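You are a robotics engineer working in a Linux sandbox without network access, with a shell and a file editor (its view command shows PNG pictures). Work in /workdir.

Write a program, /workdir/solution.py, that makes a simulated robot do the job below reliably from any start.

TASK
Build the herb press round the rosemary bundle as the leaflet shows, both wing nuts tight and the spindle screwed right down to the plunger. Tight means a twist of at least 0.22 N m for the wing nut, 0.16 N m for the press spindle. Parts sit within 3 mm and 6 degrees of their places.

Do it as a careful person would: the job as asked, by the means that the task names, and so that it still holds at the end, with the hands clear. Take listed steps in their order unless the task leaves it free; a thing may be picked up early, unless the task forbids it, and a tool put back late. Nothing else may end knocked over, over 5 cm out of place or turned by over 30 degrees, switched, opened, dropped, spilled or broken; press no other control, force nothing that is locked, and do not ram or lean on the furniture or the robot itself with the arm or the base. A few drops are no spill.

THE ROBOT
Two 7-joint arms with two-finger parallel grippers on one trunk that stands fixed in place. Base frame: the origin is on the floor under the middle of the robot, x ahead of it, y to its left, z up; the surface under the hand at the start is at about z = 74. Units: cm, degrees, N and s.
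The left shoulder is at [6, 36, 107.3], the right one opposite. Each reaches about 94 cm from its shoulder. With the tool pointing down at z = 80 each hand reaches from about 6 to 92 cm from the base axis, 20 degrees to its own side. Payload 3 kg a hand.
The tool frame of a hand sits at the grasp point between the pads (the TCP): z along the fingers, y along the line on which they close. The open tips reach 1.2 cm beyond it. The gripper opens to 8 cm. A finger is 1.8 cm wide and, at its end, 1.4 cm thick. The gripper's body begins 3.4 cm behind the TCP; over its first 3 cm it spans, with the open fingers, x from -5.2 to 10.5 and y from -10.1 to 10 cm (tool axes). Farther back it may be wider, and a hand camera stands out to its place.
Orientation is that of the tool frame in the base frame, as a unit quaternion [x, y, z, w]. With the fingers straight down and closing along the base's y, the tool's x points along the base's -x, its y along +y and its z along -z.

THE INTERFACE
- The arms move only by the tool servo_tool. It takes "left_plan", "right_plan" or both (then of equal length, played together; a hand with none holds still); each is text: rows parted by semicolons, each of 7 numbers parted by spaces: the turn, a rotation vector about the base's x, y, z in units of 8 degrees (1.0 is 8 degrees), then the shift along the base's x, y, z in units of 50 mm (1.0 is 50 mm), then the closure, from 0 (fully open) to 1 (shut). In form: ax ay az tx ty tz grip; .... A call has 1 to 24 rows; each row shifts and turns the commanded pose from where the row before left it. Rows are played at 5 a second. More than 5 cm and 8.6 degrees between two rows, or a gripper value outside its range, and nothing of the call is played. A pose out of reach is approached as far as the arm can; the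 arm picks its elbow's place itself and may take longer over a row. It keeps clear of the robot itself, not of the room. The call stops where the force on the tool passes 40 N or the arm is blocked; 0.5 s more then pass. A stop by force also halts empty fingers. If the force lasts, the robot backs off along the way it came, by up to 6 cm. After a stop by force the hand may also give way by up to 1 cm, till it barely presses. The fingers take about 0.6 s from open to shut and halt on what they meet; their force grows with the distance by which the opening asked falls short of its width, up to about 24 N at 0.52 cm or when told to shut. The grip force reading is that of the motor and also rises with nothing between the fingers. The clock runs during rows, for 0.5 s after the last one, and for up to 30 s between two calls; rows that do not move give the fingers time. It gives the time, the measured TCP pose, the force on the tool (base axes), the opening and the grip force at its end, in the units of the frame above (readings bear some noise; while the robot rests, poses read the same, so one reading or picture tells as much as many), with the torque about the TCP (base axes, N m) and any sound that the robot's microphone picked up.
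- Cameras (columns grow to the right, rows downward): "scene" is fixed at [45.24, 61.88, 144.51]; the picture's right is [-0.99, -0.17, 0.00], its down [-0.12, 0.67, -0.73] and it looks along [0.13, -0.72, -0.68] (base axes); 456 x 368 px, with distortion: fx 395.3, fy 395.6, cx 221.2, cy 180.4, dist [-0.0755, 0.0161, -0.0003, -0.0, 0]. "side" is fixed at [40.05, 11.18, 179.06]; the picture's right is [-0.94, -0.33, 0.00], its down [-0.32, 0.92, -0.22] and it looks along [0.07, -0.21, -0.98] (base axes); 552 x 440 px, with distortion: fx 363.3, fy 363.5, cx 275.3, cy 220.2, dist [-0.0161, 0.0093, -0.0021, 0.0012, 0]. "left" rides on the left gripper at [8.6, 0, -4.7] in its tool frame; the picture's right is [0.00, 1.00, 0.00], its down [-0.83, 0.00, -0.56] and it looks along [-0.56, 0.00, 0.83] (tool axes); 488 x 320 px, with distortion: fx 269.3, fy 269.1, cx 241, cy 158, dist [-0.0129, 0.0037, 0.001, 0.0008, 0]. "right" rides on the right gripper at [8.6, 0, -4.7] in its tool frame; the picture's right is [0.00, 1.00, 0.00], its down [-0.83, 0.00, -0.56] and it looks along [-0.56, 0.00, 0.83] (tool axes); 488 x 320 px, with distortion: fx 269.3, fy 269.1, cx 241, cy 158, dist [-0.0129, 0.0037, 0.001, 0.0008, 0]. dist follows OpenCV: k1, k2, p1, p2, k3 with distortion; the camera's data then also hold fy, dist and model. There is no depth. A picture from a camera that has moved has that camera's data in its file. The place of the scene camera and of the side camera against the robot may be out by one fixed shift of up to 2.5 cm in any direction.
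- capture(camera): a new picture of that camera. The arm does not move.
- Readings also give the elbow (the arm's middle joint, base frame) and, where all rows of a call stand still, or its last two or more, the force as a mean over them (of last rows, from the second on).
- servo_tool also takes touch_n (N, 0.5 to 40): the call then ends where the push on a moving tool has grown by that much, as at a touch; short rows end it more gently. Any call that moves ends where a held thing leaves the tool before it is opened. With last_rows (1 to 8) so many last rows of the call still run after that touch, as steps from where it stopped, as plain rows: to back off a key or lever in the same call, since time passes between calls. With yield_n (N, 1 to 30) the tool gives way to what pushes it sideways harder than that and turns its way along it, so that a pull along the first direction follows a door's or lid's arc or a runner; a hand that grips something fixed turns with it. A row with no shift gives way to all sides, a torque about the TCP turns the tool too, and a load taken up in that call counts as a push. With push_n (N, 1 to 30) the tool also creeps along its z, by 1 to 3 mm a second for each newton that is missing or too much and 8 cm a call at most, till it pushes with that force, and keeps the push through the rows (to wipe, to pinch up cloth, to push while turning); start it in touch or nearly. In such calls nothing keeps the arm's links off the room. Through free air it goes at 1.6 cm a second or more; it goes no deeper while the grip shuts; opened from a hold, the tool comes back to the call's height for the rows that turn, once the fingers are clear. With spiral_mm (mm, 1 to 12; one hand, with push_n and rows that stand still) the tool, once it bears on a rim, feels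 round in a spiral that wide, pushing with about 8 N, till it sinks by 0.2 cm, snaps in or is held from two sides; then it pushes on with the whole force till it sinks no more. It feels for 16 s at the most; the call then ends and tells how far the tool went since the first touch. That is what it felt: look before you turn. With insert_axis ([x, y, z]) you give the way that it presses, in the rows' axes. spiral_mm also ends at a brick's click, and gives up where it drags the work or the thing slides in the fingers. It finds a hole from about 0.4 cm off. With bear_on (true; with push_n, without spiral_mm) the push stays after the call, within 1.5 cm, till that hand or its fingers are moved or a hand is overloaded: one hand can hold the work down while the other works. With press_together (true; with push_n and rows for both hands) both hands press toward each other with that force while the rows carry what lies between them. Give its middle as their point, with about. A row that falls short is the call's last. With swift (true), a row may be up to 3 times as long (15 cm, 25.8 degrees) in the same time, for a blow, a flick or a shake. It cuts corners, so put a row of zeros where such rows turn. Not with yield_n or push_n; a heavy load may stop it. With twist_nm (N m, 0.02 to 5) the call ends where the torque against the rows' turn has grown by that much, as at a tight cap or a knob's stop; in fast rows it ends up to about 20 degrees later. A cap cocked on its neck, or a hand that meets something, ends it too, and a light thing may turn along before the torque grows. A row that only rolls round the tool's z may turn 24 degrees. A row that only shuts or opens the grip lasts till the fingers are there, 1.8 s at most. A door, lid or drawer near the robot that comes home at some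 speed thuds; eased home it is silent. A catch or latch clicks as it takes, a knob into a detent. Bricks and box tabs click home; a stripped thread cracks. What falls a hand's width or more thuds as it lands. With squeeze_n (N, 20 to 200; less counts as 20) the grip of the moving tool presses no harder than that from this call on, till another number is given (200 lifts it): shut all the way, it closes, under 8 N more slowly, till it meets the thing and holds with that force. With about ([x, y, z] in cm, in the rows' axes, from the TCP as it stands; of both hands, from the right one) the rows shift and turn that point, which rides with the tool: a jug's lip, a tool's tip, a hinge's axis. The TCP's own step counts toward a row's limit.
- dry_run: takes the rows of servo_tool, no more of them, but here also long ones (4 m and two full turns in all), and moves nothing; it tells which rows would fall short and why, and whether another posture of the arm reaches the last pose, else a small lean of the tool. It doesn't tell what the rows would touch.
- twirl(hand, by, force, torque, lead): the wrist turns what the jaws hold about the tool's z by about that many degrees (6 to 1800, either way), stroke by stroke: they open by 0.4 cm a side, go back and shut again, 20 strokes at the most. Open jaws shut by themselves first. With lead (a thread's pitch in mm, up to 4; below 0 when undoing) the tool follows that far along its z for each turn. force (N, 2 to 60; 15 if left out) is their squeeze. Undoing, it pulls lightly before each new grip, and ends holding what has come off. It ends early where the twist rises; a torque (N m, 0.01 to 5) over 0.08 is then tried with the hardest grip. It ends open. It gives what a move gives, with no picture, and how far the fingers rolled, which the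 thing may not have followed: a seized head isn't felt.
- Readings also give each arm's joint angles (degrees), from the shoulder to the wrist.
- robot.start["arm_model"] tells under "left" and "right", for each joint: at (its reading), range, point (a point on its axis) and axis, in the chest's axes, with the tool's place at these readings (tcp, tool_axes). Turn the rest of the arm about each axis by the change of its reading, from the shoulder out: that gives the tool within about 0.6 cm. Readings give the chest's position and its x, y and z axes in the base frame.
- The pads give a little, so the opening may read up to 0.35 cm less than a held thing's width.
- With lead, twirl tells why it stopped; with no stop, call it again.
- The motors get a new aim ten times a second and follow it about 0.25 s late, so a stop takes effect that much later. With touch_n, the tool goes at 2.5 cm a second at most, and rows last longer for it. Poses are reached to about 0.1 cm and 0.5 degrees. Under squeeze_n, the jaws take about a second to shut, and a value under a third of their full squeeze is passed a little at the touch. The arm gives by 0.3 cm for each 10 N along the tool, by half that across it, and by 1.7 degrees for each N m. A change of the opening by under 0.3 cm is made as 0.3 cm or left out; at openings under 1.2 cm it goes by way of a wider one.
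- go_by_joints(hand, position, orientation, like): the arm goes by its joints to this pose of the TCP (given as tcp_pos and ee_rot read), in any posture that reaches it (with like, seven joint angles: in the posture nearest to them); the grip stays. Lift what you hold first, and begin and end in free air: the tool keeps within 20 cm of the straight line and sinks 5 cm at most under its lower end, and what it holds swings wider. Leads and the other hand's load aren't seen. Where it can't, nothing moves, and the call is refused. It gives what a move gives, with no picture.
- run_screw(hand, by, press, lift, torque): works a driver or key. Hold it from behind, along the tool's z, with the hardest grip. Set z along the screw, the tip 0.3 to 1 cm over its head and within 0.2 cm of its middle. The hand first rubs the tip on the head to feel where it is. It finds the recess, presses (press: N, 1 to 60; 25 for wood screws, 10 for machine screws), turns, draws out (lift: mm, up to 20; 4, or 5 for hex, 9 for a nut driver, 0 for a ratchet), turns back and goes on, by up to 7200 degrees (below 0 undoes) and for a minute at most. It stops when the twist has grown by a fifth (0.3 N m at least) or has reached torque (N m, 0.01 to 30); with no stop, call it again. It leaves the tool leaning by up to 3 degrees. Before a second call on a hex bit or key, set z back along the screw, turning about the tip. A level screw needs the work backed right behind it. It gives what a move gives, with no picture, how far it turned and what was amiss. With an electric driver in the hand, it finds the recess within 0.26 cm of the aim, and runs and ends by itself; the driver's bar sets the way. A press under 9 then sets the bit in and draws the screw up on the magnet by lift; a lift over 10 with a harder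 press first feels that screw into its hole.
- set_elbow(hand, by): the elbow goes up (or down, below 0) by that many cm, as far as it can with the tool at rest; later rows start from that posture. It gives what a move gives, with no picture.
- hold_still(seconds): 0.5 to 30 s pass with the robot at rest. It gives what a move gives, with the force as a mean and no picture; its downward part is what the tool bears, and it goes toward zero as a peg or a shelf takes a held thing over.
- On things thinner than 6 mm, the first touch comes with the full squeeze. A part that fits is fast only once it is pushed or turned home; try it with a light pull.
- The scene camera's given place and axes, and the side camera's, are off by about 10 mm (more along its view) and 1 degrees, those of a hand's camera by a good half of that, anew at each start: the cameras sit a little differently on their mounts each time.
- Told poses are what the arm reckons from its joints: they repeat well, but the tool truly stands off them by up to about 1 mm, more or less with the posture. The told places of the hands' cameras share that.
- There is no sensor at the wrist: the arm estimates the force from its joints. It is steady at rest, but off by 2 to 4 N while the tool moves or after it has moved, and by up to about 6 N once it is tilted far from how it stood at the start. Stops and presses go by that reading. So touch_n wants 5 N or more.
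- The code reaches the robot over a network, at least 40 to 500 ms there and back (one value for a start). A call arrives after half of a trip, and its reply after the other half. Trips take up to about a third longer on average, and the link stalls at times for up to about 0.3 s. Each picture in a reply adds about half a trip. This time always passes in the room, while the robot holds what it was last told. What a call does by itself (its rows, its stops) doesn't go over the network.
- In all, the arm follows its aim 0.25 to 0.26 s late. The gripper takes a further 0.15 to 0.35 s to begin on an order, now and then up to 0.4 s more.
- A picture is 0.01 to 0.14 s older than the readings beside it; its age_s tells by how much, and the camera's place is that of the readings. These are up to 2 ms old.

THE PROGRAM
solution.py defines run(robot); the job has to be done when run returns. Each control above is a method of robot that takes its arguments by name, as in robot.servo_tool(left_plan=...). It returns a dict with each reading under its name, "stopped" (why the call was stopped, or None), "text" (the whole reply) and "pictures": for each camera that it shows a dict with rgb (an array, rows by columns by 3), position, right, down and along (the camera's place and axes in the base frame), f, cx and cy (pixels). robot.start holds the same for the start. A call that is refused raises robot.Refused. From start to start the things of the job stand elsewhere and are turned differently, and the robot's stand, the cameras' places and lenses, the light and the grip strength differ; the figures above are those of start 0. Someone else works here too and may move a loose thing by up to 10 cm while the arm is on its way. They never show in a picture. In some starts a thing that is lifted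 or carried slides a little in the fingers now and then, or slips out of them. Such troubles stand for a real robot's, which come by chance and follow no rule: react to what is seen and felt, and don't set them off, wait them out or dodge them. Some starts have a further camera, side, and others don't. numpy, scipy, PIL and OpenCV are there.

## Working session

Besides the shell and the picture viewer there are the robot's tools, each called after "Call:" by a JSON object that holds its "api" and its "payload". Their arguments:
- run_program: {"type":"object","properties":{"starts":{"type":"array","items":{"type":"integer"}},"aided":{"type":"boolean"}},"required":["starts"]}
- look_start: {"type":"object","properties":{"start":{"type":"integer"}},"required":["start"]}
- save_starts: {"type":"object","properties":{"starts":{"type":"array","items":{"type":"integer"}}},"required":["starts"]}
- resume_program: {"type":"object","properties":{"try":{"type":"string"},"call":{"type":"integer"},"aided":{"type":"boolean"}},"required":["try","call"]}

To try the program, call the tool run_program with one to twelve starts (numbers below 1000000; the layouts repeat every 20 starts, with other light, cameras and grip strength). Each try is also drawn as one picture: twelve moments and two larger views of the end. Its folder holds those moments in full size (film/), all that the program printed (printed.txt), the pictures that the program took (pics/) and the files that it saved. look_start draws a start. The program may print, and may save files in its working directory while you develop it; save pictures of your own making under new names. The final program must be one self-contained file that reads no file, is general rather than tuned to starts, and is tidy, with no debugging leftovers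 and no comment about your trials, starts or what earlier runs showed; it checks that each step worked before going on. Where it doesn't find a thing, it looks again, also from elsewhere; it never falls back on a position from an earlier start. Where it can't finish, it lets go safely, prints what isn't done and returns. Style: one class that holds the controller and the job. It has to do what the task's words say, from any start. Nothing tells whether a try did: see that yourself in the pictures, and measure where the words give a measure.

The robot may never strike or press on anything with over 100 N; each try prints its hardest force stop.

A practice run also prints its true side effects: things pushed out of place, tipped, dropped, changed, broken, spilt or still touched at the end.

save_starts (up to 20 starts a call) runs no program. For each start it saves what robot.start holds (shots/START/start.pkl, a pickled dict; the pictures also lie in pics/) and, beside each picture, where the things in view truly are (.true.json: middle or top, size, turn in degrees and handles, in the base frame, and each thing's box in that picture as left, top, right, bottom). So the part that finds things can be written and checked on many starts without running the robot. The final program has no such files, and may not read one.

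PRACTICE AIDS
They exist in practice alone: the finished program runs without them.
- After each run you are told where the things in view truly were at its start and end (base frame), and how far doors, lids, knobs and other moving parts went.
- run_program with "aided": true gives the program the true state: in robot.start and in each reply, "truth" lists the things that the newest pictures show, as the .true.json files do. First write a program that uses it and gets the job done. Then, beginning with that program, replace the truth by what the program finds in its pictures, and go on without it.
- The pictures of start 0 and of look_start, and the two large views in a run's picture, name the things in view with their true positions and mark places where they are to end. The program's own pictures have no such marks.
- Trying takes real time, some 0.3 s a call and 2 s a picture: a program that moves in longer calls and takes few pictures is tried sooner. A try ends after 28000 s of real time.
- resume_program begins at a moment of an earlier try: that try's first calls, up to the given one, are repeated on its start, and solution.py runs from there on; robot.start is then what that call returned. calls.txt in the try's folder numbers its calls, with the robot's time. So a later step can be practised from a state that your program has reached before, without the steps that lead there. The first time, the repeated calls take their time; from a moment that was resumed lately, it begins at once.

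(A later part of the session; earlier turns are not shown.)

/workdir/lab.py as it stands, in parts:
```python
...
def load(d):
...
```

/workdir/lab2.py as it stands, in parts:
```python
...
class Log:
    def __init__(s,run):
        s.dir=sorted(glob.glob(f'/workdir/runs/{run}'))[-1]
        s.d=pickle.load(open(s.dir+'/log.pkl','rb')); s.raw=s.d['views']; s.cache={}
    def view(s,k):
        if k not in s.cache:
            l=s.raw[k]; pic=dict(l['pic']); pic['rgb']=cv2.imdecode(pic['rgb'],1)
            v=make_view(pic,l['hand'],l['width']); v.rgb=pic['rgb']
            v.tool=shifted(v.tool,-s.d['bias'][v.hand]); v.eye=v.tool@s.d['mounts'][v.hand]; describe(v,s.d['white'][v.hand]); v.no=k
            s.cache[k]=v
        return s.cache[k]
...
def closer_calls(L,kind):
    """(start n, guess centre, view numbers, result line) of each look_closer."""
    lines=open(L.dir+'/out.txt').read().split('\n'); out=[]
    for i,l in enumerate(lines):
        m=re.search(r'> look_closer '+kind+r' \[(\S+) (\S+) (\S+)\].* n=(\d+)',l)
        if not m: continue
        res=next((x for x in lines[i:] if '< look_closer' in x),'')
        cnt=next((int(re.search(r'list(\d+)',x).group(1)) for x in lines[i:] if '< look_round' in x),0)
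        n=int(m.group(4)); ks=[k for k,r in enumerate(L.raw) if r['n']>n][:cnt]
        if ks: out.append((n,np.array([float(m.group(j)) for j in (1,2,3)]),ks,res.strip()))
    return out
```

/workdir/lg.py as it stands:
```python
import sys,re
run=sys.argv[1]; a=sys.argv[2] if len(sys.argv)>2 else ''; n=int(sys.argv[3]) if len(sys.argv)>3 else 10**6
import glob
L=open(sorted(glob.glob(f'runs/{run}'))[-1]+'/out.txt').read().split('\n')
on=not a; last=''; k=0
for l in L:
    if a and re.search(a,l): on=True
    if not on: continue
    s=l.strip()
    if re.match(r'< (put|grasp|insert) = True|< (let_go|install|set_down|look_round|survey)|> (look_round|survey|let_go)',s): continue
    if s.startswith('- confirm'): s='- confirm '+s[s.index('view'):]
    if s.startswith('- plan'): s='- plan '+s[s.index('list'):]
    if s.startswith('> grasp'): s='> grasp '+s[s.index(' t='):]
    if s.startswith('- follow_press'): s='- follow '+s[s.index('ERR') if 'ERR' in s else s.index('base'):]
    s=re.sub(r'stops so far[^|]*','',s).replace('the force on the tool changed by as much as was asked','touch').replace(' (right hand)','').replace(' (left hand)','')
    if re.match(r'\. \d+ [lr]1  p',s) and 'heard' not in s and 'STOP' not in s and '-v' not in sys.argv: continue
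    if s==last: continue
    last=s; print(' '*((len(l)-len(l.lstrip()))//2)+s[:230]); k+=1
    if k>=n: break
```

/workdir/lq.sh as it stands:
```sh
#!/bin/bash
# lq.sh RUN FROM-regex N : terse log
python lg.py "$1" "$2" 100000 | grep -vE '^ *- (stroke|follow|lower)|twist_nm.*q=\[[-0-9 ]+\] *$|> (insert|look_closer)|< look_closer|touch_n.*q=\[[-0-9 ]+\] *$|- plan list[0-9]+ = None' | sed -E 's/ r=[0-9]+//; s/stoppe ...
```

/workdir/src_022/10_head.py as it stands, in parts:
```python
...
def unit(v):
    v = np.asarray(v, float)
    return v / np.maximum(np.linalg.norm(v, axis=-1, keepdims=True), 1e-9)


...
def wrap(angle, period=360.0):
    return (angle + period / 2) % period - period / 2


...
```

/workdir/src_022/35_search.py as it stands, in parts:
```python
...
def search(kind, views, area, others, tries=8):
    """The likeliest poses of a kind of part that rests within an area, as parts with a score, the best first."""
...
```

```bash
cd /workdir; ./lq.sh 025_start250 'install nut.*t=471' 150 200 | grep -vE 'look_round|elbow|> find|> grasp|< grasp'
```

```text
> install nut [79.02 -31.11 75.68] tilt 90.0 sc 0.79 ERR [0.12 0.19 0.08] ttilt 90 yaw -143/-142 on base [-7.8 0.0 14.8] t=471.0 n=219
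    MISSED view56 spindle [85.23 -42.95 76.43] tilt 75.3 sc 0.00 ERR [0.83 1.05 0.03] ttilt 75 yaw 47/-151
 < find = True nut [78.84 -31.24 75.51] tilt 89.0 sc 1.00 ERR [-0.06 0.06 -0.09] ttilt 90 yaw -143/-142
 - plan list30 = way(r [78.6 -31.0 76.0] lean 1 roll -101 str 65 glean 90 at [0.0 0.0 1.4] cost 3.7)
  - confirm view59 = True nut [78.82 -31.25 75.52] tilt 88.7 sc 1.00 ERR [-0.08 0.05 -0.08] ttilt 90 yaw -143/-142 rate 1.01
  . 233 r1 {'squeeze_n': 200} p=[78.67, -31.0, 76.14] F=[-0.9, 3.1, 3.2] M=0.32 w=3.74 g=36.7 q=[1 77 1 47 55]
 - measure_load view60 = True nut [78.82 -31.23 81.59] tilt 88.6 sc 1.00 ERR [-0.08 0.07 -0.01] ttilt 90 yaw -143/-142 held [-1.41 0.00 0.52] ax [1.00 0.00 -0.00] 1.14 [0.48]
 > put on right board [-10.0 0.5 0.8] t=509.0 n=235
  - measure_load view61 = True nut [76.97 -29.07 78.39] tilt 89.7 sc 1.00 ERR [-0.03 0.13 -0.01] ttilt 91 yaw -23/-22 held [-1.41 0.00 0.52] ax [1.00 0.00 -0.00] 1.29 [0.75]
  - confirm view62 = True nut [77.10 -29.27 75.64] tilt 90.0 sc 1.00 ERR [-0.10 0.03 0.04] ttilt 90 yaw -22/-22 rate 1.05
 < find = True spindle [84.31 -43.99 76.26] tilt 74.2 sc 1.00 ERR [-0.09 0.01 -0.14] ttilt 75 yaw 47/-151
 - plan list37 = way(r [77.0 -29.6 76.3] lean 20 roll 30 str 61 glean 70 at [0.0 0.0 1.4] cost 2.3)
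  - confirm view66 = True nut [77.07 -29.32 75.64] tilt 90.0 sc 1.00 ERR [-0.13 -0.02 0.04] ttilt 90 yaw -22/-22 rate 1.14
  . 258 r1 {'squeeze_n': 200} p=[76.97, -29.67, 76.25] F=[-1.0, 0.7, -0.7] M=0.21 w=0.0 g=25.6 q=[29 91 -9 31 -68] STOP the held thing left the tool
 < find = True nut [74.60 -27.13 75.52] tilt 89.0 sc 1.00 ERR [-0.10 0.07 -0.08] ttilt 90 yaw -34/-34
 - plan list9 = way(r [74.4 -27.4 76.3] lean 19 roll 13 str 58 glean 70 at [0.0 0.0 1.4] cost 4.5)
  - confirm view76 = True nut [74.60 -27.13 75.52] tilt 89.4 sc 1.00 ERR [-0.10 0.07 -0.08] ttilt 90 yaw -34/-34 rate 1.12
  . 286 r1 {'squeeze_n': 200} p=[74.35, -27.43, 76.24] F=[0.6, 2.1, -0.4] M=0.02 w=0.0 g=27.1 q=[11 101 19 21 -70]
 < find = True nut [76.99 -26.14 75.54] tilt 89.7 sc 1.00 ERR [-0.11 0.06 -0.06] ttilt 90 yaw -48/-48
 - plan list16 = way(r [76.9 -26.2 76.0] lean 0 roll 34 str 64 glean 90 at [0.0 0.0 1.2] cost 10.8)
  - confirm view86 = True nut [77.00 -26.15 75.50] tilt 89.7 sc 1.00 ERR [-0.10 0.05 -0.10] ttilt 90 yaw -48/-48 rate 1.13
  . 312 r1 {'squeeze_n': 200} p=[76.95, -26.24, 76.05] F=[-0.6, 1.7, -0.5] M=0.27 w=1.27 g=37.0 q=[2 82 -3 43 -78]
 - measure_load view87 = True nut [76.90 -26.40 81.76] tilt 81.3 sc 1.00 ERR [0.70 -1.30 0.26] ttilt 93 yaw -37/-47 held [-0.75 -0.53 0.44] ax [0.83 0.53 -0.15] 0.54 [0.54]
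 > set_down on base [-7.8 0.0 14.8] t=685.7 n=314
  > put on right board [-10.0 -2.0 0.8] t=685.7 n=314
   - measure_load view88 = True nut [74.51 -29.27 78.60] tilt 81.1 sc 1.00 ERR [0.61 -1.27 0.30] ttilt 92 yaw -37/-47 held [-0.75 -0.53 0.44] ax [0.83 0.53 -0.15] 0.65 [0.65]
   MISSED view89 nut [74.47 -29.33 75.79] tilt 81.1 sc 0.00 ERR [0.47 -1.13 0.19] ttilt 90 yaw -37/-49
   - confirm view89 = False nut [74.47 -29.33 75.79] tilt 81.1 sc 0.00 ERR [0.47 -1.13 0.19] ttilt 90 yaw -37/-49 rate 0.27
 < find = True nut [73.96 -28.19 75.52] tilt 89.4 sc 1.00 ERR [-0.04 0.01 -0.08] ttilt 90 yaw -50/-49
 - plan list22 = way(r [73.7 -28.4 76.3] lean 19 roll -4 str 56 glean 70 at [0.0 0.0 1.4] cost 6.5)
  - confirm view93 = True nut [73.95 -28.18 75.52] tilt 89.5 sc 1.00 ERR [-0.05 0.02 -0.08] ttilt 90 yaw -50/-49 rate 1.07
  . 338 r1 {'squeeze_n': 200} p=[73.73, -28.36, 76.36] F=[-0.6, 1.5, 0.9] M=0.07 w=0.29 g=36.9 q=[11 105 18 14 -55]
 < find = True nut [76.39 -26.47 75.78] tilt 0.0 sc 1.00 ERR [-0.11 0.03 -0.12] ttilt 0 yaw 39/-141
 - plan list11 = way(r [76.4 -26.5 76.2] lean 12 roll -70 str 67 glean 12 at [0.0 0.0 1.3] cost 3.4)
  - confirm view103 = True nut [76.39 -26.47 75.79] tilt 0.0 sc 1.00 ERR [-0.11 0.03 -0.11] ttilt 0 yaw 39/-141 rate 0.93
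  . 364 r1 {'squeeze_n': 200} p=[76.34, -26.49, 76.16] F=[0.1, 1.8, 0.5] M=0.25 w=1.51 g=37.8 q=[-8 70 15 62 20]
 - measure_load view104 = True nut [76.37 -26.45 81.76] tilt 0.3 sc 1.00 ERR [0.07 0.05 -0.14] ttilt 0 yaw 39/178 held [-0.31 0.00 1.45] ax [0.21 0.00 -0.98] 0.92 [0.74]
 > set_down on base [-7.8 0.0 14.8] t=799.6 n=366
  > put on right board [-10.0 -2.0 0.8] t=799.6 n=366
   - measure_load view105 = True nut [74.80 -29.35 78.71] tilt 0.1 sc 1.00 ERR [-0.00 -0.05 -0.19] ttilt 0 yaw 23/163 held [-0.31 0.00 1.45] ax [0.21 0.00 -0.98] 0.79 [0.79]
   - confirm view106 = False nut [74.84 -29.32 75.88] tilt 0.0 sc 1.00 ERR [-0.06 -0.12 -0.02] ttilt 0 yaw 24/164 rate 0.68
 < find = True nut [74.80 -29.17 75.77] tilt 0.0 sc 1.00 ERR [-0.10 0.03 -0.13] ttilt 0 yaw -16/164
 - plan list23 = way(r [74.8 -29.2 76.2] lean 0 roll -67 str 61 glean 0 at [0.0 0.0 1.6] cost 2.8)
  - confirm view110 = True nut [74.79 -29.17 75.77] tilt 0.0 sc 1.00 ERR [-0.11 0.03 -0.13] ttilt 0 yaw -16/164 rate 1.18
  . 389 r1 {'squeeze_n': 200} p=[74.79, -29.11, 76.26] F=[-1.6, 1.5, 0.1] M=0.08 w=1.61 g=37.2 q=[-10 90 12 40 15]
 - measure_load view111 = True nut [74.81 -29.16 81.78] tilt 0.2 sc 1.00 ERR [-0.09 0.04 -0.12] ttilt 0 yaw -16/164 held [0.00 0.00 1.55] ax [0.00 -0.00 -1.00] 1.22 [0.56]
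 > put on base [-7.8 0.0 14.8] t=843.8 n=391
  - measure_load view112 = True nut [71.50 -18.47 92.55] tilt 0.1 sc 1.00 ERR [0.00 0.03 -0.15] ttilt 0 yaw 101/-79 held [0.00 0.00 1.55] ax [0.00 -0.00 -1.00] 1.21 []
    . 397 r9 {'touch_n': 6} p=[71.53, -18.68, 90.22] F=[-2.1, 1.0, 0.2] M=0.49 w=1.61 g=37.1 q=[9 96 -7 50 -82] STOP touch;
 > screw_down nut [71.52 -18.61 89.87] tilt 0.0 sc 1.00 ERR [-0.08 0.09 -0.03] ttilt 0 yaw 101/-79 on base [-7.8 0.0 14.8] t=856.5 n=397
   . 447 r23 {'twist_nm': 0.42000000000000004} p=[71.46, -18.72, 89.89] F=[-1.9, 3.3, -0.9] M=0.12 w=1.49 g=37.3 q=[4 97 -3 50 -37] STOP the torque grew by the amount asked; the commanded pose is now 
 < screw_down = True nut [71.52 -18.70 89.05] tilt 0.0 sc 0.00 ERR [0.02 0.10 -0.05] ttilt 0 yaw 101/-101
 < find = True nut [71.49 -18.72 88.98] tilt 0.0 sc 1.00 ERR [-0.01 0.08 -0.12] ttilt 0 yaw 79/-101
> install nut [78.17 -35.64 75.66] tilt 91.4 sc 0.79 ERR [0.07 0.16 0.06] ttilt 90 yaw 172/175 on base [7.8 0.0 14.8] t=1009.5 n=458
 < find = True nut [78.04 -35.72 75.51] tilt 89.2 sc 1.00 ERR [-0.06 0.08 -0.09] ttilt 90 yaw 174/175
 - plan list49 = way(r [78.1 -35.4 76.0] lean 1 roll 39 str 64 glean -90 at [0.0 0.0 1.4] cost 2.1)
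  - confirm view119 = True nut [78.05 -35.72 75.51] tilt 89.6 sc 1.00 ERR [-0.05 0.08 -0.09] ttilt 90 yaw 175/175 rate 1.05
  . 472 r1 {'squeeze_n': 200} p=[78.09, -35.44, 76.03] F=[-0.9, 1.5, -0.1] M=0.4 w=3.74 g=36.3 q=[12 80 -13 45 -78]
 - measure_load view120 = True nut [78.06 -35.72 81.50] tilt 89.7 sc 1.00 ERR [-0.04 0.08 -0.10] ttilt 90 yaw 175/175 held [1.40 0.00 0.52] ax [-1.00 -0.00 -0.00] 1.13 []
 > put on right board [-5.0 0.5 0.8] t=1047.6 n=474
  - measure_load view121 = True nut [77.28 -34.35 78.42] tilt 90.3 sc 1.00 ERR [-0.02 0.05 -0.08] ttilt 91 yaw -125/-125 held [1.40 0.00 0.52] ax [-1.00 -0.00 -0.00] 1.07 []
  - confirm view122 = True nut [77.59 -34.42 75.63] tilt 90.0 sc 1.00 ERR [0.09 0.08 0.03] ttilt 90 yaw -125/-125 rate 0.96
 - plan list44 = way(r [77.3 -34.2 76.3] lean 20 roll -90 str 59 glean 70 at [0.0 0.0 1.4] cost 2.6)
  - confirm view123 = True nut [77.32 -34.27 75.63] tilt 90.0 sc 1.00 ERR [-0.18 0.23 0.03] ttilt 90 yaw -124/-125 rate 1.0
  . 492 r1 {'squeeze_n': 200} p=[77.05, -34.07, 76.27] F=[-0.7, 0.5, 0.6] M=0.25 w=0.29 g=37.0 q=[-20 98 5 17 40]
 < find = True nut [80.17 -39.02 75.47] tilt 122.2 sc 1.00 ERR [-0.03 0.08 -0.13] ttilt 122 yaw 16/-164
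 - plan list20 = way(r [80.2 -39.1 76.1] lean 1 roll 43 str 66 glean 123 at [0.0 0.0 1.2] cost 5.4)
  - confirm view133 = True nut [80.16 -39.02 75.48] tilt 122.2 sc 1.00 ERR [-0.04 0.08 -0.12] ttilt 122 yaw 16/-164 rate 1.2
  . 518 r1 {'squeeze_n': 200} p=[80.15, -39.13, 76.12] F=[-0.9, 1.4, -0.4] M=0.25 w=3.7 g=37.1 q=[9 73 -12 48 -82]
 - measure_load view134 = True nut [80.12 -38.95 81.50] tilt 122.0 sc 1.00 ERR [0.02 0.15 -0.00] ttilt 123 yaw 16/-164 held [-0.95 0.35 -0.00] ax [0.79 -0.29 0.54] 1.18 [0.77]
 > set_down on base [7.8 0.0 14.8] t=1141.4 n=520
  > put on right board [0.0 -2.0 0.8] t=1141.4 n=520
   - measure_load view135 = True nut [74.94 -39.43 78.40] tilt 122.2 sc 1.00 ERR [0.04 0.17 -0.00] ttilt 123 yaw 16/-164 held [-0.95 0.35 -0.00] ax [0.79 -0.29 0.54] 1.19 []
   - confirm view136 = False nut [74.93 -39.35 75.57] tilt 122.2 sc 1.00 ERR [-0.07 -0.45 -0.03] ttilt 90 yaw 16/-164 rate 0.63
 < find = True nut [74.93 -38.82 75.52] tilt 89.4 sc 1.00 ERR [-0.07 0.08 -0.08] ttilt 90 yaw 15/-164
 - plan list50 = way(r [75.0 -39.1 76.0] lean 1 roll 62 str 61 glean 90 at [0.0 0.0 1.4] cost 1.9)
  - confirm view140 = True nut [74.93 -38.81 75.52] tilt 89.5 sc 1.00 ERR [-0.07 0.09 -0.08] ttilt 90 yaw 15/-164 rate 1.06
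  . 543 r1 {'squeeze_n': 200} p=[74.98, -39.14, 76.03] F=[-0.3, 1.8, -1.0] M=0.27 w=3.74 g=37.5 q=[11 90 -14 40 -99]
 - measure_load view141 = True nut [74.91 -38.82 81.52] tilt 89.4 sc 1.00 ERR [0.01 0.08 -0.08] ttilt 90 yaw 15/-165 held [-1.40 0.00 0.52] ax [1.00 -0.00 -0.00] 1.19 []
 > put on right board [0.0 -2.0 0.8] t=1191.0 n=545
  - measure_load view142 = True nut [75.03 -39.30 78.45] tilt 90.0 sc 1.00 ERR [-0.07 0.10 -0.15] ttilt 91 yaw 1/-179 held [-1.40 0.00 0.52] ax [1.00 -0.00 -0.00] 1.21 []
  - confirm view143 = True nut [75.08 -39.33 75.63] tilt 90.0 sc 1.00 ERR [-0.02 -0.03 0.03] ttilt 90 yaw -1/179 rate 1.02
 - plan list49 = way(r [75.1 -39.6 76.3] lean 20 roll 61 str 62 glean 70 at [0.0 0.0 1.4] cost 3.6)
  - confirm view144 = True nut [75.07 -39.39 75.63] tilt 90.0 sc 1.00 ERR [-0.03 -0.09 0.03] ttilt 90 yaw -2/179 rate 1.15
  . 562 r1 {'squeeze_n': 200} p=[75.0, -39.7, 76.26] F=[-0.2, 1.1, -1.8] M=0.06 w=0.0 g=28.6 q=[21 88 5 43 -103]
 < find = True nut [74.30 -37.08 75.51] tilt 89.4 sc 1.00 ERR [-0.10 0.12 -0.09] ttilt 90 yaw -30/151
 - plan list45 = way(r [74.1 -37.4 76.3] lean 19 roll 28 str 58 glean 70 at [0.0 0.0 1.4] cost 6.2)
  - confirm view154 = True nut [74.30 -37.08 75.53] tilt 89.6 sc 1.00 ERR [-0.10 0.12 -0.07] ttilt 90 yaw -30/151 rate 1.14
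  . 589 r1 {'squeeze_n': 200} p=[74.1, -37.39, 76.23] F=[-1.4, 2.1, 0.0] M=0.18 w=3.72 g=37.1 q=[22 100 4 25 -74]
 - measure_load view155 = True nut [74.31 -37.06 81.54] tilt 89.8 sc 1.00 ERR [-0.09 0.04 -0.06] ttilt 90 yaw -30/151 held [-1.07 0.00 1.17] ax [0.94 -0.00 -0.34] 1.26 []
 > put on right board [8.7 2.3 4.3] t=1283.5 n=591
  - measure_load view156 = True nut [79.27 -48.01 82.04] tilt 0.3 sc 1.00 ERR [-0.03 0.09 -0.06] ttilt 1 yaw 136/-46 held [-1.07 0.00 1.17] ax [0.94 -0.00 -0.34] 1.16 [0.91]
  - confirm view157 = True nut [79.28 -48.03 79.37] tilt 0.0 sc 1.00 ERR [-0.12 -0.03 -0.03] ttilt 0 yaw 134/-46 rate 1.08
 - plan list44 = way(r [79.3 -48.0 79.8] lean 0 roll -82 str 66 glean 0 at [0.0 0.0 1.6] cost 0.4)
  - confirm view158 = True nut [79.26 -47.91 79.37] tilt 0.0 sc 1.00 ERR [-0.14 0.09 -0.03] ttilt 0 yaw 134/-46 rate 1.22
  . 610 r1 {'squeeze_n': 200} p=[79.21, -47.9, 79.85] F=[-1.0, 1.4, -1.4] M=0.3 w=1.61 g=37.3 q=[-7 75 8 51 33]
 - measure_load view159 = True nut [79.27 -47.84 85.31] tilt 0.1 sc 1.00 ERR [-0.13 0.16 0.01] ttilt 0 yaw 134/-46 held [0.00 -0.00 1.55] ax [0.00 -0.00 -1.00] 1.15 [0.87]
 > put on base [7.8 0.0 14.8] t=1324.1 n=612
  - measure_load view160 = True nut [58.66 -9.85 92.58] tilt 0.4 sc 1.00 ERR [-0.04 -0.05 -0.02] ttilt 0 yaw -64/115 held [0.00 -0.00 1.55] ax [0.00 -0.00 -1.00] 1.17 []
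    . 619 r9 {'touch_n': 6} p=[58.63, -9.87, 90.34] F=[-0.7, 1.2, 1.0] M=0.33 w=1.58 g=37.1 q=[25 119 -13 42 -80] STOP touch;
 > screw_down nut [58.62 -9.83 89.87] tilt 0.0 sc 1.00 ERR [-0.08 0.07 -0.03] ttilt 0 yaw -65/105 on base [7.8 0.0 14.8] t=1339.0 n=619
   . 669 r23 {'twist_nm': 0.42000000000000004} p=[58.62, -9.86, 89.95] F=[-1.1, 2.6, -0.6] M=0.14 w=1.49 g=36.8 q=[16 119 -8 41 -28] STOP the torque grew by the amount asked; the commanded pose is now
 < screw_down = True nut [58.56 -9.86 89.04] tilt 0.0 sc 0.00 ERR [-0.14 0.04 -0.06] ttilt 0 yaw -65/82
 < find = True nut [58.60 -9.90 89.00] tilt 0.0 sc 1.00 ERR [-0.10 0.00 -0.10] ttilt 0 yaw 83/82
> install spindle [84.31 -43.99 76.26] tilt 74.2 sc 1.00 ERR [-0.09 0.01 -0.14] ttilt 75 yaw 47/-151 on crossbar [0.0 0.0 1.6] t=1490.4 n=681
 - plan list6 = way(r [83.3 -42.8 76.3] lean 16 roll 82 str 66 glean 90 at [0.5 0.0 2.6] cost 5.0)
  - confirm view164 = True spindle [84.34 -44.00 76.22] tilt 74.2 sc 1.00 ERR [-0.06 -0.00 -0.18] ttilt 75 yaw 47/-151 rate 0.81
  . 688 r1 {'squeeze_n': 200} p=[83.41, -42.84, 76.35] F=[-1.0, 1.1, -0.9] M=0.24 w=1.03 g=37.0 q=[3 72 -24 38 -117]
 - measure_load view165 = True spindle [84.34 -44.01 82.22] tilt 74.1 sc 1.00 ERR [0.04 -0.01 -0.08] ttilt 75 yaw 47/-150 held [-2.60 0.00 0.50] ax [1.00 0.00 -0.00] 0.92 []
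 > put on right board [0.0 -2.0 0.8] t=1514.6 n=690
  - measure_load view166 = True spindle [75.06 -39.14 79.23] tilt 74.2 sc 1.00 ERR [-0.04 0.06 -0.07] ttilt 75 yaw 47/-149 held [-2.60 0.00 0.50] ax [1.00 0.00 -0.00] 0.93 []
  - confirm view167 = False spindle [75.06 -39.25 76.44] tilt 74.2 sc 1.00 ERR [-0.24 -0.25 0.04] ttilt 75 yaw 47/-152 rate 0.59
 < find = True spindle [75.13 -39.08 76.34] tilt 74.9 sc 1.00 ERR [-0.17 -0.08 -0.06] ttilt 75 yaw 49/-152
 - plan list44 = way(r [75.5 -39.4 77.0] lean 0 roll 93 str 61 glean 75 at [0.5 0.0 4.7] cost 3.1)
```

```bash
cd /workdir; cat lab2.py; cat > t62.py <<'EOF'
import re,glob,pickle,sys,numpy as np
from lab2 import *
for d in sorted(glob.glob('runs/02[1-9]_*')):
    if not os.path.exists(d+'/log.pkl'): continue
    T=open(d+'/out.txt').read().split('\n'); raw=None
    for i,l in enumerate(T):
        if '> grasp nut' in l and 'glean 70 ' in l:
            blk=T[i:i+14]; c=next((x for x in blk if '- confirm' in x),None); s=next((x for x in blk if 'squeeze_n' in x),None)
            e=next((k for k,x in enumerate(blk) if '< grasp' in x),99)
            if not c or not s or blk.index(s)>e: continue
            if raw is None: raw=pickle.load(open(d+'/log.pkl','rb'))['views']
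            no=int(re.search(r'view(\d+)',c).group(1))
            est=np.array(re.search(r'nut \[([^\]]*)\]',c).group(1).split(),float); er=np.array(re.search(r'ERR \[([^\]]*)\]',c).group(1).split(),float)
            P=min((p for k,p,m in raw[no]['parts'] if k=='nut'),key=lambda p:np.linalg.norm(p[:3,3]-est))
            ax=unit(P[:3,2]*[1,1,0]); sd=np.cross(Z,ax)
            p=np.array(eval(re.search(r'p=(\[[^\]]*\])',s).group(1))); F=eval(re.search(r'F=(\[[^\]]*\])',s).group(1))
            w=float(re.search(r'w=([\d.]+)',s).group(1)); g=float(re.search(r'g=([\d.]+)',s).group(1))
            tt=re.search(r'ttilt (\d+) yaw (-?\d+)/(-?\d+)',c)
            rel=p-(est-er); nxt=' '.join(T[i:i+len(blk)+4]); 
            print(d[5:],f"along {rel@ax:.2f} side {rel@sd:.2f} z {p[2]:.2f} zc {(est-er)[2]:.1f} errax {er@ax:.2f} tilt {tt.group(1)} dyaw {wrap(int(tt.group(2))-int(tt.group(3)),180):.0f} w {w} g {g} Fz {F[2]}", 'FAIL' if w<1.3 else 'odd' if w<3.5 else '', 'slip' if 'left the tool' in ' '.join(T[i+blk.index(s)+1:i+blk.index(s)+4]) else '')
EOF
python t62.py
```

```text
import pickle,glob,sys,os,time
for f in sorted(glob.glob('/workdir/src/*.py')): exec(compile(open(f).read(),f,'exec'))
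TRUE = {'base':'press base','pan':'drip pan','disc':'drain disc','tube':'sieve tube','bundle':'rosemary bundle','plunger':'red plunger','crossbar':'wooden crossbar','sleeve':'black sleeve','nut':'wing nut','spindle':'press spindle'}
np.set_printoptions(precision=2,suppress=True,linewidth=200)
def r2(v,n=2): return '['+' '.join(f'{x:.{n}f}' for x in np.ravel(v))+']'
class Log:
    def __init__(s,run):
        s.dir=sorted(glob.glob(f'/workdir/runs/{run}'))[-1]
        s.d=pickle.load(open(s.dir+'/log.pkl','rb')); s.raw=s.d['views']; s.cache={}
    def view(s,k):
        if k not in s.cache:
            l=s.raw[k]; pic=dict(l['pic']); pic['rgb']=cv2.imdecode(pic['rgb'],1)
            v=make_view(pic,l['hand'],l['width']); v.rgb=pic['rgb']
            v.tool=shifted(v.tool,-s.d['bias'][v.hand]); v.eye=v.tool@s.d['mounts'][v.hand]; describe(v,s.d['white'][v.hand]); v.no=k
            s.cache[k]=v
        return s.cache[k]
    def parts(s,k):
        out=[make_part(kind,p.copy()) if kind!='leaflet' else s.leaflet() for kind,p,m in s.raw[k]['parts']]
        for p,(_,_,m) in zip(out,s.raw[k]['parts']): p.score=1.0; p.mate=out[0] if m else None
        if out and all(p.kind!='leaflet' for p in out): out.append(s.leaflet())
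        return out
    def leaflet(s):
        c=s.d['leaflet']
        if isinstance(c,dict): return Record(**{**c,'solids':[Record(**x) for x in c['solids']]})
        f=c[c[:,2]<74.1]; a=unit(f[-1]-f[0]); yaw=bearing(a)-90; h=LEAFLET.height
        card=solid("white",h*np.array([(0,0),(2*LEAFLET.slope,0),(LEAFLET.slope,1)]),-np.linalg.norm(f[-1]-f[0]),0,place=pose(turn=X*90),gap=1.0)
        return changed(make_part("leaflet",pose(f[0],Z*yaw),[card]),score=1.0)
    def truth(s,k,kind,near):
        l=[t for t in s.raw[k]['truth'] or [] if t['name']==TRUE[kind]]
        return min(l,key=lambda t:np.linalg.norm(np.subtract(t['centre'],near))) if l else None
    def press(s,k):
        class R: start={'left_tcp_pos':[45,48,104],'right_tcp_pos':[45,-48,104],'left_ee_rot':[0,1,0,0],'right_ee_rot':[0,1,0,0],'text':''}
        p=HerbPress(R()); p.parts=s.parts(k); p.mounts=s.d['mounts']; p.in_reach=lambda *a:True; p.working=s.raw[k]['hand']
        return p
def draw(v,parts,sc=2,crop=None,pad=10,size=None,others=None):
    im=cv2.resize((255*(v.rgb[:,:,::-1]/255.)**0.75).astype(np.uint8),None,fx=sc,fy=sc,interpolation=cv2.INTER_CUBIC); U=[]
    for p in parts:
        e=visible_edges(v,p,parts if others is None else others)
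        if not len(e[0]): continue
        m=match_edges(v,p.pose,*e,1)
        if crop is None or p is crop: U.append(m.pixels)
        for u,o,w in zip(m.pixels,m.offset,m.met):
            cv2.circle(im,tuple(np.round(((u+.5)*sc-.5)*4).astype(int)),4,(0,255,0) if w>0.3 else (0,0,255),-1,cv2.LINE_AA,2)
    if crop is not None and U:
        U=np.vstack(U); c=(U.min(0)+U.max(0))/2; r=(U.max(0)-U.min(0)).max()/2+pad
        im=cv2.getRectSubPix(im,(int(2*r*sc),)*2,tuple(c*sc))
    if size: im=cv2.resize(im,(size,size),interpolation=cv2.INTER_AREA)
    return im[::-1,::-1].copy()
def tile(ims,cols,name):
    h,w=max(i.shape[0] for i in ims),max(i.shape[1] for i in ims)
    ims=[np.pad(i,((0,h-i.shape[0]),(0,w-i.shape[1]),(0,0))) for i in ims]
    while len(ims)%cols: ims.append(np.zeros_like(ims[0]))
    cv2.imwrite(f'/workdir/v/{name}.png',np.vstack([np.hstack(ims[i:i+cols]) for i in range(0,len(ims),cols)]))
def label(im,t): return cv2.putText(im,str(t),(4,16),0,0.55,(0,255,255),1,cv2.LINE_AA)
import re
def closer_calls(L,kind):
    """(start n, guess centre, view numbers, result line) of each look_closer."""
    lines=open(L.dir+'/out.txt').read().split('\n'); out=[]
    for i,l in enumerate(lines):
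        m=re.search(r'> look_closer '+kind+r' \[(\S+) (\S+) (\S+)\].* n=(\d+)',l)
        if not m: continue
        res=next((x for x in lines[i:] if '< look_closer' in x),'')
        cnt=next((int(re.search(r'list(\d+)',x).group(1)) for x in lines[i:] if '< look_round' in x),0)
        n=int(m.group(4)); ks=[k for k,r in enumerate(L.raw) if r['n']>n][:cnt]
        if ks: out.append((n,np.array([float(m.group(j)) for j in (1,2,3)]),ks,res.strip()))
    return out
021_start200 along 0.42 side 0.03 z 76.26 zc 75.6 errax 0.05 tilt 90 dyaw -2 w 3.74 g 33.7 Fz 5.6  
021_start200 along 0.42 side 0.08 z 76.32 zc 75.6 errax 0.05 tilt 90 dyaw -1 w 3.74 g 33.9 Fz 1.6  
021_start201 along 0.40 side 0.00 z 76.29 zc 75.6 errax 0.01 tilt 90 dyaw 1 w 0.3 g 38.3 Fz 2.0 FAIL 
021_start201 along 0.30 side -0.02 z 76.32 zc 75.6 errax -0.03 tilt 90 dyaw 0 w 3.74 g 37.3 Fz -0.2  
021_start203 along 0.28 side 0.06 z 76.21 zc 75.6 errax -0.05 tilt 90 dyaw -1 w 0.0 g 20.9 Fz 0.0 FAIL 
021_start203 along 0.50 side -0.00 z 76.20 zc 75.6 errax 0.14 tilt 90 dyaw -1 w 0.0 g 21.2 Fz -0.4 FAIL 
021_start203 along 0.34 side 0.07 z 76.23 zc 75.6 errax 0.08 tilt 90 dyaw -1 w 3.75 g 27.7 Fz 1.6  
021_start203 along 0.44 side -0.06 z 76.25 zc 75.6 errax 0.10 tilt 90 dyaw 1 w 0.0 g 21.1 Fz 0.2 FAIL 
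021_start203 along 0.44 side 0.05 z 76.26 zc 75.6 errax 0.14 tilt 90 dyaw 5 w 0.0 g 21.2 Fz 0.8 FAIL 
021_start203 along 0.43 side 0.04 z 76.27 zc 75.6 errax 0.08 tilt 90 dyaw 0 w 3.75 g 26.8 Fz 0.7  
021_start205 along 0.32 side 0.01 z 76.31 zc 75.6 errax -0.01 tilt 90 dyaw 0 w 3.72 g 41.9 Fz 1.6  
021_start208 along 0.30 side -0.06 z 76.28 zc 75.6 errax -0.04 tilt 90 dyaw 0 w 3.74 g 24.3 Fz 0.0  
021_start208 along 0.30 side 0.09 z 76.31 zc 75.6 errax 0.01 tilt 90 dyaw 0 w 3.78 g 24.0 Fz -0.3  
021_start209 along 0.32 side 0.03 z 76.25 zc 75.6 errax 0.01 tilt 90 dyaw -1 w 3.74 g 40.8 Fz 0.2  
021_start210 along 0.31 side -0.05 z 76.25 zc 75.6 errax 0.02 tilt 90 dyaw 0 w 3.73 g 34.9 Fz 1.4  
021_start210 along 0.36 side 0.10 z 76.28 zc 75.6 errax 0.03 tilt 90 dyaw 0 w 3.73 g 36.0 Fz 3.3  
021_start214 along 0.35 side 0.08 z 76.26 zc 75.6 errax 0.00 tilt 90 dyaw 0 w 3.76 g 28.9 Fz -0.2  
021_start214 along 0.35 side -0.10 z 76.25 zc 75.6 errax 0.04 tilt 90 dyaw -1 w 3.74 g 29.2 Fz -2.1  
021_start214 along 0.41 side -0.09 z 76.27 zc 75.6 errax -0.00 tilt 90 dyaw 0 w 3.76 g 28.8 Fz -0.7  
021_start214 along 0.31 side 0.11 z 76.26 zc 75.6 errax -0.02 tilt 90 dyaw 0 w 3.74 g 28.7 Fz -1.3  
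021_start214 along 0.30 side -0.02 z 76.25 zc 75.6 errax -0.02 tilt 90 dyaw 7 w 0.0 g 15.2 Fz -0.8 FAIL 
021_start215 along 0.30 side 0.10 z 76.26 zc 75.6 errax 0.02 tilt 90 dyaw 0 w 3.72 g 41.1 Fz 2.1  
021_start215 along 0.30 side -0.03 z 76.22 zc 75.6 errax -0.02 tilt 90 dyaw 0 w 3.72 g 41.0 Fz 1.9  
021_start219 along 0.37 side 0.04 z 76.26 zc 75.6 errax 0.08 tilt 90 dyaw 0 w 3.74 g 38.0 Fz -0.6  
022_start205 along 0.22 side -0.02 z 76.31 zc 75.6 errax -0.10 tilt 90 dyaw 0 w 3.74 g 42.3 Fz 1.6  
022_start207 along 0.39 side 0.11 z 76.24 zc 75.6 errax 0.03 tilt 83 dyaw 1 w 1.51 g 22.8 Fz 0.4 odd 
022_start207 along 0.36 side -0.01 z 76.27 zc 75.6 errax 0.04 tilt 90 dyaw 1 w 3.76 g 23.6 Fz 1.9  
022_start209 along 0.35 side -0.04 z 76.23 zc 75.6 errax 0.03 tilt 90 dyaw -1 w 3.74 g 40.6 Fz 3.1  
022_start209 along 0.30 side -0.01 z 76.54 zc 75.6 errax 0.03 tilt 90 dyaw -1 w 1.5 g 40.8 Fz -1.2 odd 
022_start215 along 0.28 side -0.08 z 76.19 zc 75.6 errax -0.03 tilt 90 dyaw 0 w 3.72 g 40.6 Fz 1.7  
022_start215 along 0.22 side 0.05 z 76.25 zc 75.6 errax -0.13 tilt 90 dyaw -1 w 3.72 g 40.6 Fz 1.6  
022_start222 along 0.33 side 0.01 z 76.30 zc 75.6 errax -0.03 tilt 90 dyaw 0 w 3.72 g 43.8 Fz 0.8  
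022_start222 along 0.30 side -0.01 z 76.24 zc 75.6 errax -0.00 tilt 90 dyaw 0 w 3.72 g 44.3 Fz -0.8  
022_start224 along 0.21 side -0.01 z 76.33 zc 75.6 errax -0.08 tilt 90 dyaw -1 w 3.76 g 28.0 Fz 4.1  slip
022_start224 along 0.23 side -0.01 z 76.34 zc 75.6 errax -0.10 tilt 90 dyaw 0 w 3.76 g 27.8 Fz 1.2  
022_start224 along 0.22 side 0.02 z 76.33 zc 75.6 errax -0.08 tilt 90 dyaw 6 w 3.71 g 27.6 Fz 4.1  
022_start224 along 0.42 side 0.04 z 76.33 zc 75.6 errax 0.09 tilt 90 dyaw 0 w 3.76 g 28.4 Fz -1.0  
022_start226 along 0.25 side -0.04 z 76.25 zc 75.6 errax -0.05 tilt 90 dyaw 0 w 3.74 g 37.8 Fz 1.1  
022_start232 along 0.30 side -0.04 z 76.27 zc 75.6 errax 0.01 tilt 90 dyaw -1 w 3.72 g 45.5 Fz 0.0  
022_start233 along 0.32 side -0.06 z 76.27 zc 75.6 errax 0.01 tilt 90 dyaw -1 w 3.72 g 41.9 Fz 1.1  
022_start233 along 0.33 side 0.08 z 76.28 zc 75.6 errax -0.01 tilt 90 dyaw 1 w 3.72 g 41.8 Fz -3.5  
022_start236 along 0.46 side -0.06 z 76.29 zc 75.6 errax 0.10 tilt 90 dyaw 0 w 3.76 g 20.0 Fz 0.3  
022_start236 along 0.30 side 0.06 z 76.31 zc 75.6 errax 0.04 tilt 90 dyaw 0 w 3.76 g 19.7 Fz -0.6  slip
022_start236 along 0.39 side 0.06 z 76.26 zc 75.6 errax 0.07 tilt 90 dyaw 1 w 3.76 g 20.1 Fz 0.4  
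022_start237 along 0.33 side 0.04 z 76.27 zc 75.6 errax -0.01 tilt 90 dyaw -1 w 3.76 g 20.8 Fz 0.0  
022_start237 along 0.36 side -0.01 z 76.24 zc 75.6 errax 0.05 tilt 90 dyaw -1 w 3.76 g 21.1 Fz 0.1  
022_start237 along 0.34 side 0.02 z 76.30 zc 75.6 errax -0.02 tilt 90 dyaw 0 w 3.76 g 21.6 Fz 0.7  
022_start237 along 0.41 side -0.03 z 76.28 zc 75.6 errax 0.06 tilt 90 dyaw -1 w 3.76 g 20.6 Fz -2.3  
025_start240 along 0.38 side 0.04 z 76.29 zc 75.6 errax 0.02 tilt 90 dyaw -1 w 3.74 g 34.1 Fz -1.7  
025_start240 along 0.38 side -0.01 z 76.30 zc 75.6 errax 0.01 tilt 90 dyaw -4 w 3.72 g 33.8 Fz -1.0  
025_start241 along 0.26 side -0.12 z 76.26 zc 75.6 errax -0.03 tilt 90 dyaw 0 w 3.72 g 26.8 Fz 3.4  
025_start241 along 0.24 side 0.01 z 76.26 zc 75.6 errax -0.08 tilt 90 dyaw 0 w 3.75 g 26.7 Fz 1.2  
025_start243 along 0.29 side 0.11 z 76.27 zc 75.6 errax -0.03 tilt 90 dyaw -1 w 3.75 g 27.7 Fz 0.2  
025_start243 along 0.38 side -0.05 z 76.29 zc 75.6 errax 0.02 tilt 90 dyaw -1 w 3.75 g 28.0 Fz 1.6  
025_start246 along 0.22 side 0.11 z 76.28 zc 75.6 errax -0.12 tilt 90 dyaw 0 w 3.75 g 24.0 Fz 3.2  slip
025_start246 along 0.38 side -0.09 z 76.31 zc 75.6 errax 0.08 tilt 90 dyaw 1 w 3.88 g 23.5 Fz 2.1  
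025_start248 along 0.27 side 0.01 z 76.28 zc 75.6 errax -0.05 tilt 90 dyaw 0 w 3.76 g 21.9 Fz 3.7  
025_start248 along 0.33 side -0.05 z 76.27 zc 75.6 errax -0.04 tilt 90 dyaw 0 w 3.76 g 22.5 Fz 0.9  
025_start250 along 0.43 side -0.08 z 76.25 zc 75.6 errax 0.07 tilt 90 dyaw 0 w 0.0 g 25.6 Fz -0.7 FAIL 
025_start250 along 0.39 side -0.16 z 76.24 zc 75.6 errax -0.00 tilt 90 dyaw 0 w 0.0 g 27.1 Fz -0.4 FAIL 
025_start250 along 0.31 side -0.05 z 76.36 zc 75.6 errax 0.03 tilt 90 dyaw -1 w 0.29 g 36.9 Fz 0.9 FAIL 
025_start250 along 0.62 side -0.09 z 76.27 zc 75.6 errax 0.28 tilt 90 dyaw 1 w 0.29 g 37.0 Fz 0.6 FAIL 
025_start250 along 0.40 side -0.09 z 76.26 zc 75.6 errax 0.09 tilt 90 dyaw -1 w 0.0 g 28.6 Fz -1.8 FAIL 
025_start250 along 0.31 side -0.17 z 76.23 zc 75.6 errax -0.05 tilt 90 dyaw -1 w 3.72 g 37.1 Fz 0.0  
025_start251 along 0.41 side -0.15 z 76.24 zc 75.6 errax 0.10 tilt 90 dyaw -1 w 3.73 g 42.4 Fz -0.3  
025_start251 along 0.42 side -0.06 z 76.29 zc 75.6 errax 0.11 tilt 90 dyaw 0 w 3.73 g 42.4 Fz 0.1  
025_start252 along 0.30 side -0.02 z 76.28 zc 75.6 errax -0.01 tilt 90 dyaw -1 w 3.74 g 40.5 Fz 1.7  
025_start252 along 0.47 side -0.02 z 76.24 zc 75.6 errax 0.08 tilt 90 dyaw 0 w 3.74 g 40.8 Fz 1.6  
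025_start254 along 0.27 side 0.09 z 76.30 zc 75.6 errax -0.08 tilt 90 dyaw 0 w 3.73 g 39.1 Fz -2.3  
025_start254 along 0.33 side 0.01 z 76.28 zc 75.6 errax 0.00 tilt 90 dyaw 1 w 3.73 g 38.9 Fz -2.3  
025_start254 along 0.34 side 0.01 z 76.31 zc 75.6 errax 0.06 tilt 90 dyaw 2 w 3.73 g 38.7 Fz -0.6  
025_start254 along 0.26 side 0.08 z 76.30 zc 75.6 errax -0.00 tilt 90 dyaw 1 w 3.73 g 38.9 Fz -0.5  
025_start256 along 0.42 side -0.06 z 76.28 zc 75.6 errax 0.05 tilt 90 dyaw -1 w 3.74 g 35.4 Fz 4.6  
025_start256 along 0.40 side -0.03 z 76.30 zc 75.6 errax 0.05 tilt 90 dyaw 0 w 3.74 g 35.3 Fz -0.6  
025_start258 along 0.28 side 0.12 z 76.29 zc 75.6 errax -0.07 tilt 90 dyaw -1 w 3.74 g 28.2 Fz 3.9  
025_start259 along 0.51 side -0.01 z 76.24 zc 75.6 errax 0.19 tilt 90 dyaw 0 w 3.74 g 30.8 Fz 0.3  
025_start259 along 0.39 side 0.04 z 76.29 zc 75.6 errax 0.08 tilt 90 dyaw 0 w 0.0 g 15.7 Fz 0.1 FAIL 
025_start259 along 0.33 side -0.04 z 76.27 zc 75.6 errax 0.04 tilt 90 dyaw 0 w 3.74 g 31.3 Fz 0.0  
025_start259 along 0.37 side -0.00 z 76.27 zc 75.6 errax 0.11 tilt 90 dyaw 0 w 3.74 g 30.8 Fz -1.3  
```

```bash
cd /workdir; sed -e "s/'glean 70 ' in l/re.search(r'glean -?(90|106|123) at .0.0 0.0 1.4',l)/" -e "s/print(d\[5:\],/print(d[5:],re.search(r'glean \\\\S+',l).group(0),/" t62.py > t63.py; python t63.py | cut -c1-150
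```

```text
021_start200 glean 90 along 0.42 side 0.01 z 76.07 zc 75.6 errax 0.04 tilt 90 dyaw 0 w 3.74 g 34.0 Fz 0.9  slip
021_start200 glean 90 along 0.38 side -0.04 z 75.99 zc 75.6 errax 0.09 tilt 90 dyaw -1 w 3.74 g 34.6 Fz 1.3  
021_start200 glean 90 along 0.35 side 0.01 z 76.00 zc 75.6 errax -0.02 tilt 90 dyaw 0 w 3.74 g 33.8 Fz 0.7  
021_start203 glean 90 along 0.34 side 0.05 z 76.04 zc 75.6 errax 0.09 tilt 90 dyaw 0 w 3.73 g 26.8 Fz 1.8  
021_start203 glean -90 along 0.21 side -0.06 z 76.00 zc 75.6 errax -0.08 tilt 90 dyaw 0 w 3.75 g 27.1 Fz 1.5  
021_start203 glean -90 along 0.27 side 0.08 z 76.08 zc 75.6 errax -0.02 tilt 90 dyaw -1 w 3.75 g 26.8 Fz 2.2  
021_start203 glean 123 along 0.29 side -0.00 z 76.12 zc 75.6 errax 0.06 tilt 122 dyaw 1 w 3.88 g 27.2 Fz 1.8  
021_start208 glean 90 along 0.37 side 0.03 z 76.05 zc 75.6 errax 0.02 tilt 90 dyaw 1 w 3.74 g 24.2 Fz -1.8  slip
021_start210 glean 90 along 0.27 side 0.04 z 76.05 zc 75.6 errax -0.06 tilt 90 dyaw -1 w 3.73 g 34.6 Fz 3.7  
021_start210 glean -90 along 0.28 side 0.03 z 76.02 zc 75.6 errax -0.00 tilt 90 dyaw 0 w 3.73 g 34.7 Fz 4.0  
021_start214 glean -90 along 0.34 side 0.02 z 76.04 zc 75.6 errax 0.02 tilt 90 dyaw 0 w 3.74 g 28.8 Fz -1.3  
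021_start214 glean 106 along 0.20 side 0.00 z 76.23 zc 75.6 errax -0.02 tilt 122 dyaw 1 w 3.88 g 29.2 Fz -2.0  
021_start215 glean -90 along 0.16 side 0.11 z 76.09 zc 75.6 errax -0.15 tilt 90 dyaw -1 w 3.72 g 41.4 Fz 2.2  
021_start219 glean 90 along 0.39 side 0.08 z 76.03 zc 75.6 errax 0.02 tilt 90 dyaw 1 w 3.74 g 38.0 Fz 0.7  
022_start207 glean -90 along 0.40 side -0.09 z 76.03 zc 75.6 errax 0.04 tilt 90 dyaw 0 w 3.76 g 22.9 Fz 0.7  
022_start207 glean -90 along 0.25 side -0.13 z 76.06 zc 75.6 errax -0.01 tilt 90 dyaw 0 w 3.76 g 23.3 Fz -0.2  
022_start207 glean 90 along 0.33 side -0.01 z 76.05 zc 75.6 errax -0.01 tilt 90 dyaw 0 w 3.76 g 23.0 Fz 1.0  
022_start224 glean -90 along 0.20 side -0.04 z 76.39 zc 75.6 errax -0.02 tilt 122 dyaw 0 w 3.88 g 28.1 Fz 3.0  slip
022_start224 glean 106 along 0.32 side 0.03 z 76.28 zc 75.6 errax 0.01 tilt 122 dyaw 2 w 3.88 g 28.2 Fz 0.8  
022_start224 glean 90 along 0.46 side -0.04 z 76.11 zc 75.6 errax 0.07 tilt 90 dyaw 1 w 3.74 g 28.7 Fz 3.7  
022_start233 glean 90 along 0.35 side 0.02 z 76.11 zc 75.6 errax -0.04 tilt 90 dyaw 1 w 3.72 g 42.0 Fz 1.1  
022_start236 glean -90 along 0.31 side 0.01 z 75.25 zc 74.8 errax -0.01 tilt 90 dyaw 0 w 3.76 g 19.9 Fz -0.1  
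022_start236 glean -90 along 0.30 side -0.08 z 76.06 zc 75.6 errax -0.02 tilt 90 dyaw 0 w 3.74 g 20.3 Fz 1.4  
022_start237 glean 90 along 0.35 side -0.01 z 76.03 zc 75.6 errax -0.02 tilt 90 dyaw 0 w 3.76 g 21.1 Fz -0.5  
022_start237 glean 90 along 0.34 side -0.00 z 76.10 zc 75.6 errax -0.02 tilt 90 dyaw 0 w 3.76 g 20.8 Fz -1.9  
025_start240 glean 90 along 0.39 side 0.04 z 76.06 zc 75.6 errax 0.00 tilt 90 dyaw 0 w 3.72 g 34.8 Fz -0.5  
025_start240 glean 90 along 0.36 side -0.06 z 76.07 zc 75.6 errax 0.00 tilt 90 dyaw 0 w 3.77 g 34.5 Fz -0.8  
025_start243 glean -90 along 0.27 side 0.17 z 76.02 zc 75.6 errax -0.02 tilt 90 dyaw 0 w 3.75 g 27.6 Fz -0.6  
025_start246 glean 123 along 0.27 side 0.04 z 76.17 zc 75.4 errax -0.01 tilt 139 dyaw 3 w 1.52 g 24.0 Fz 1.7 odd 
025_start246 glean 123 along 0.26 side 0.16 z 76.05 zc 75.6 errax -0.04 tilt 122 dyaw 0 w 3.88 g 24.2 Fz 1.2  
025_start250 glean 90 along 0.38 side -0.00 z 76.14 zc 75.6 errax 0.09 tilt 90 dyaw -1 w 3.74 g 36.7 Fz 3.2  
025_start250 glean -90 along 0.36 side 0.04 z 76.03 zc 75.6 errax 0.07 tilt 90 dyaw 0 w 3.74 g 36.3 Fz -0.1  
025_start250 glean 90 along 0.23 side -0.08 z 76.03 zc 75.6 errax -0.11 tilt 90 dyaw -1 w 3.74 g 37.5 Fz -1.0  
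025_start251 glean -90 along 0.31 side 0.03 z 76.03 zc 75.6 errax 0.07 tilt 90 dyaw 0 w 3.73 g 42.2 Fz 1.3  
025_start251 glean -90 along 0.40 side 0.03 z 76.03 zc 75.6 errax 0.11 tilt 90 dyaw 0 w 3.73 g 42.0 Fz 1.8  
025_start254 glean -106 along 0.29 side -0.02 z 76.25 zc 75.6 errax -0.02 tilt 122 dyaw 0 w 3.86 g 38.8 Fz -1.7  
025_start254 glean 90 along 0.35 side 0.06 z 76.04 zc 75.6 errax -0.02 tilt 90 dyaw 0 w 0.0 g 29.9 Fz -0.4 FAIL 
025_start256 glean -90 along 0.37 side -0.03 z 76.07 zc 75.6 errax 0.02 tilt 90 dyaw 0 w 3.74 g 34.3 Fz 0.7  
025_start258 glean -106 along 0.34 side 0.02 z 76.29 zc 75.6 errax 0.04 tilt 90 dyaw 0 w 3.74 g 27.7 Fz 1.7  
025_start258 glean -90 along 0.29 side 0.00 z 76.06 zc 75.6 errax -0.04 tilt 90 dyaw 1 w 1.9 g 27.8 Fz 2.4 odd 
025_start259 glean 90 along 0.27 side -0.02 z 76.08 zc 75.6 errax -0.03 tilt 90 dyaw 1 w 3.74 g 30.9 Fz -1.1  
025_start259 glean -106 along 0.27 side -0.02 z 76.25 zc 75.6 errax 0.06 tilt 122 dyaw 0 w 3.85 g 31.0 Fz -0.1  
```

```bash
cd /workdir; sed -n '252,261p' runs/025_start250/calls.txt | cut -c1-260; grep -n "ERR" runs/021_start203/out.txt | grep "confirm" | sed -E 's/.*ERR (\[[^]]*\]).*/\1/' | tr '\n' ' ' | cut -c1-900; ls dev
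```

```text
252 545.5 s dry_run
253 545.9 s dry_run
254 549.2 s servo_tool
255 549.7 s capture
256 551.3 s servo_tool
257 554.0 s servo_tool
258 555.8 s servo_tool
259 557.7 s servo_tool
260 559.7 s servo_tool
261 561.6 s set_elbow
[0.01 0.02 -0.05] [0.02 0.06 -0.04] [0.05 0.06 -0.00] [0.06 0.07 0.01] [0.05 0.04 -0.00] [0.00 0.08 -0.00] [0.04 0.08 -0.00] [0.13 0.04 0.05] [-0.05 -0.09 0.05] [-0.04 -0.11 0.05] [-0.01 0.10 -0.06] [0.04 0.17 -0.00] [0.07 0.14 -0.05] [0.07 0.09 -0.00] [-0.01 0.09 -0.06] [-0.00 0.16 -0.00] [-0.06 -0.01 -0.08] [-0.08 -0.08 -0.00] [-0.08 0.04 -0.06] [-0.01 -0.06 -0.01] [-0.06 0.02 -0.06] [0.09 -0.05 -0.01] [0.00 -0.05 -0.06] [-0.04 0.01 -0.07] [-0.10 -0.02 -0.04] [-0.07 0.03 0.04] [-0.14 0.04 0.04] [-0.07 0.02 -0.05] [-0.04 -0.07 -0.04] [0.01 -0.12 0.03] [-0.09 -0.00 0.03] [-0.02 -0.07 -0.02] [-0.07 -0.03 -0.02] [-0.09 -0.04 -0.05] [-0.11 0.03 0.03] [0.01 -0.12 0.03] [-0.02 -0.08 -0.05] [3.10 1.38 0.58] [-0.08 0.01 -0.03] [-0.05 -0.03 0.03] [-0.13 -0.05 0.03] [-0.06 -0.05 -0.07] [-0.08 0.07 -0.03] [-0.12 0.02 -0.03] [-0.08 -0.03 -0.13] [0.06 -0.04 -0.02] [0.03 -0.04 -0.02] 
base0.py
collect1.py
collect2.py
collect3.py
exp1.py
exp2.py
exp3.py
exp4.py
exp5.py
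exp6.py
exp7.py
exp8.py
log.py
quiet.py
vis0.py
```

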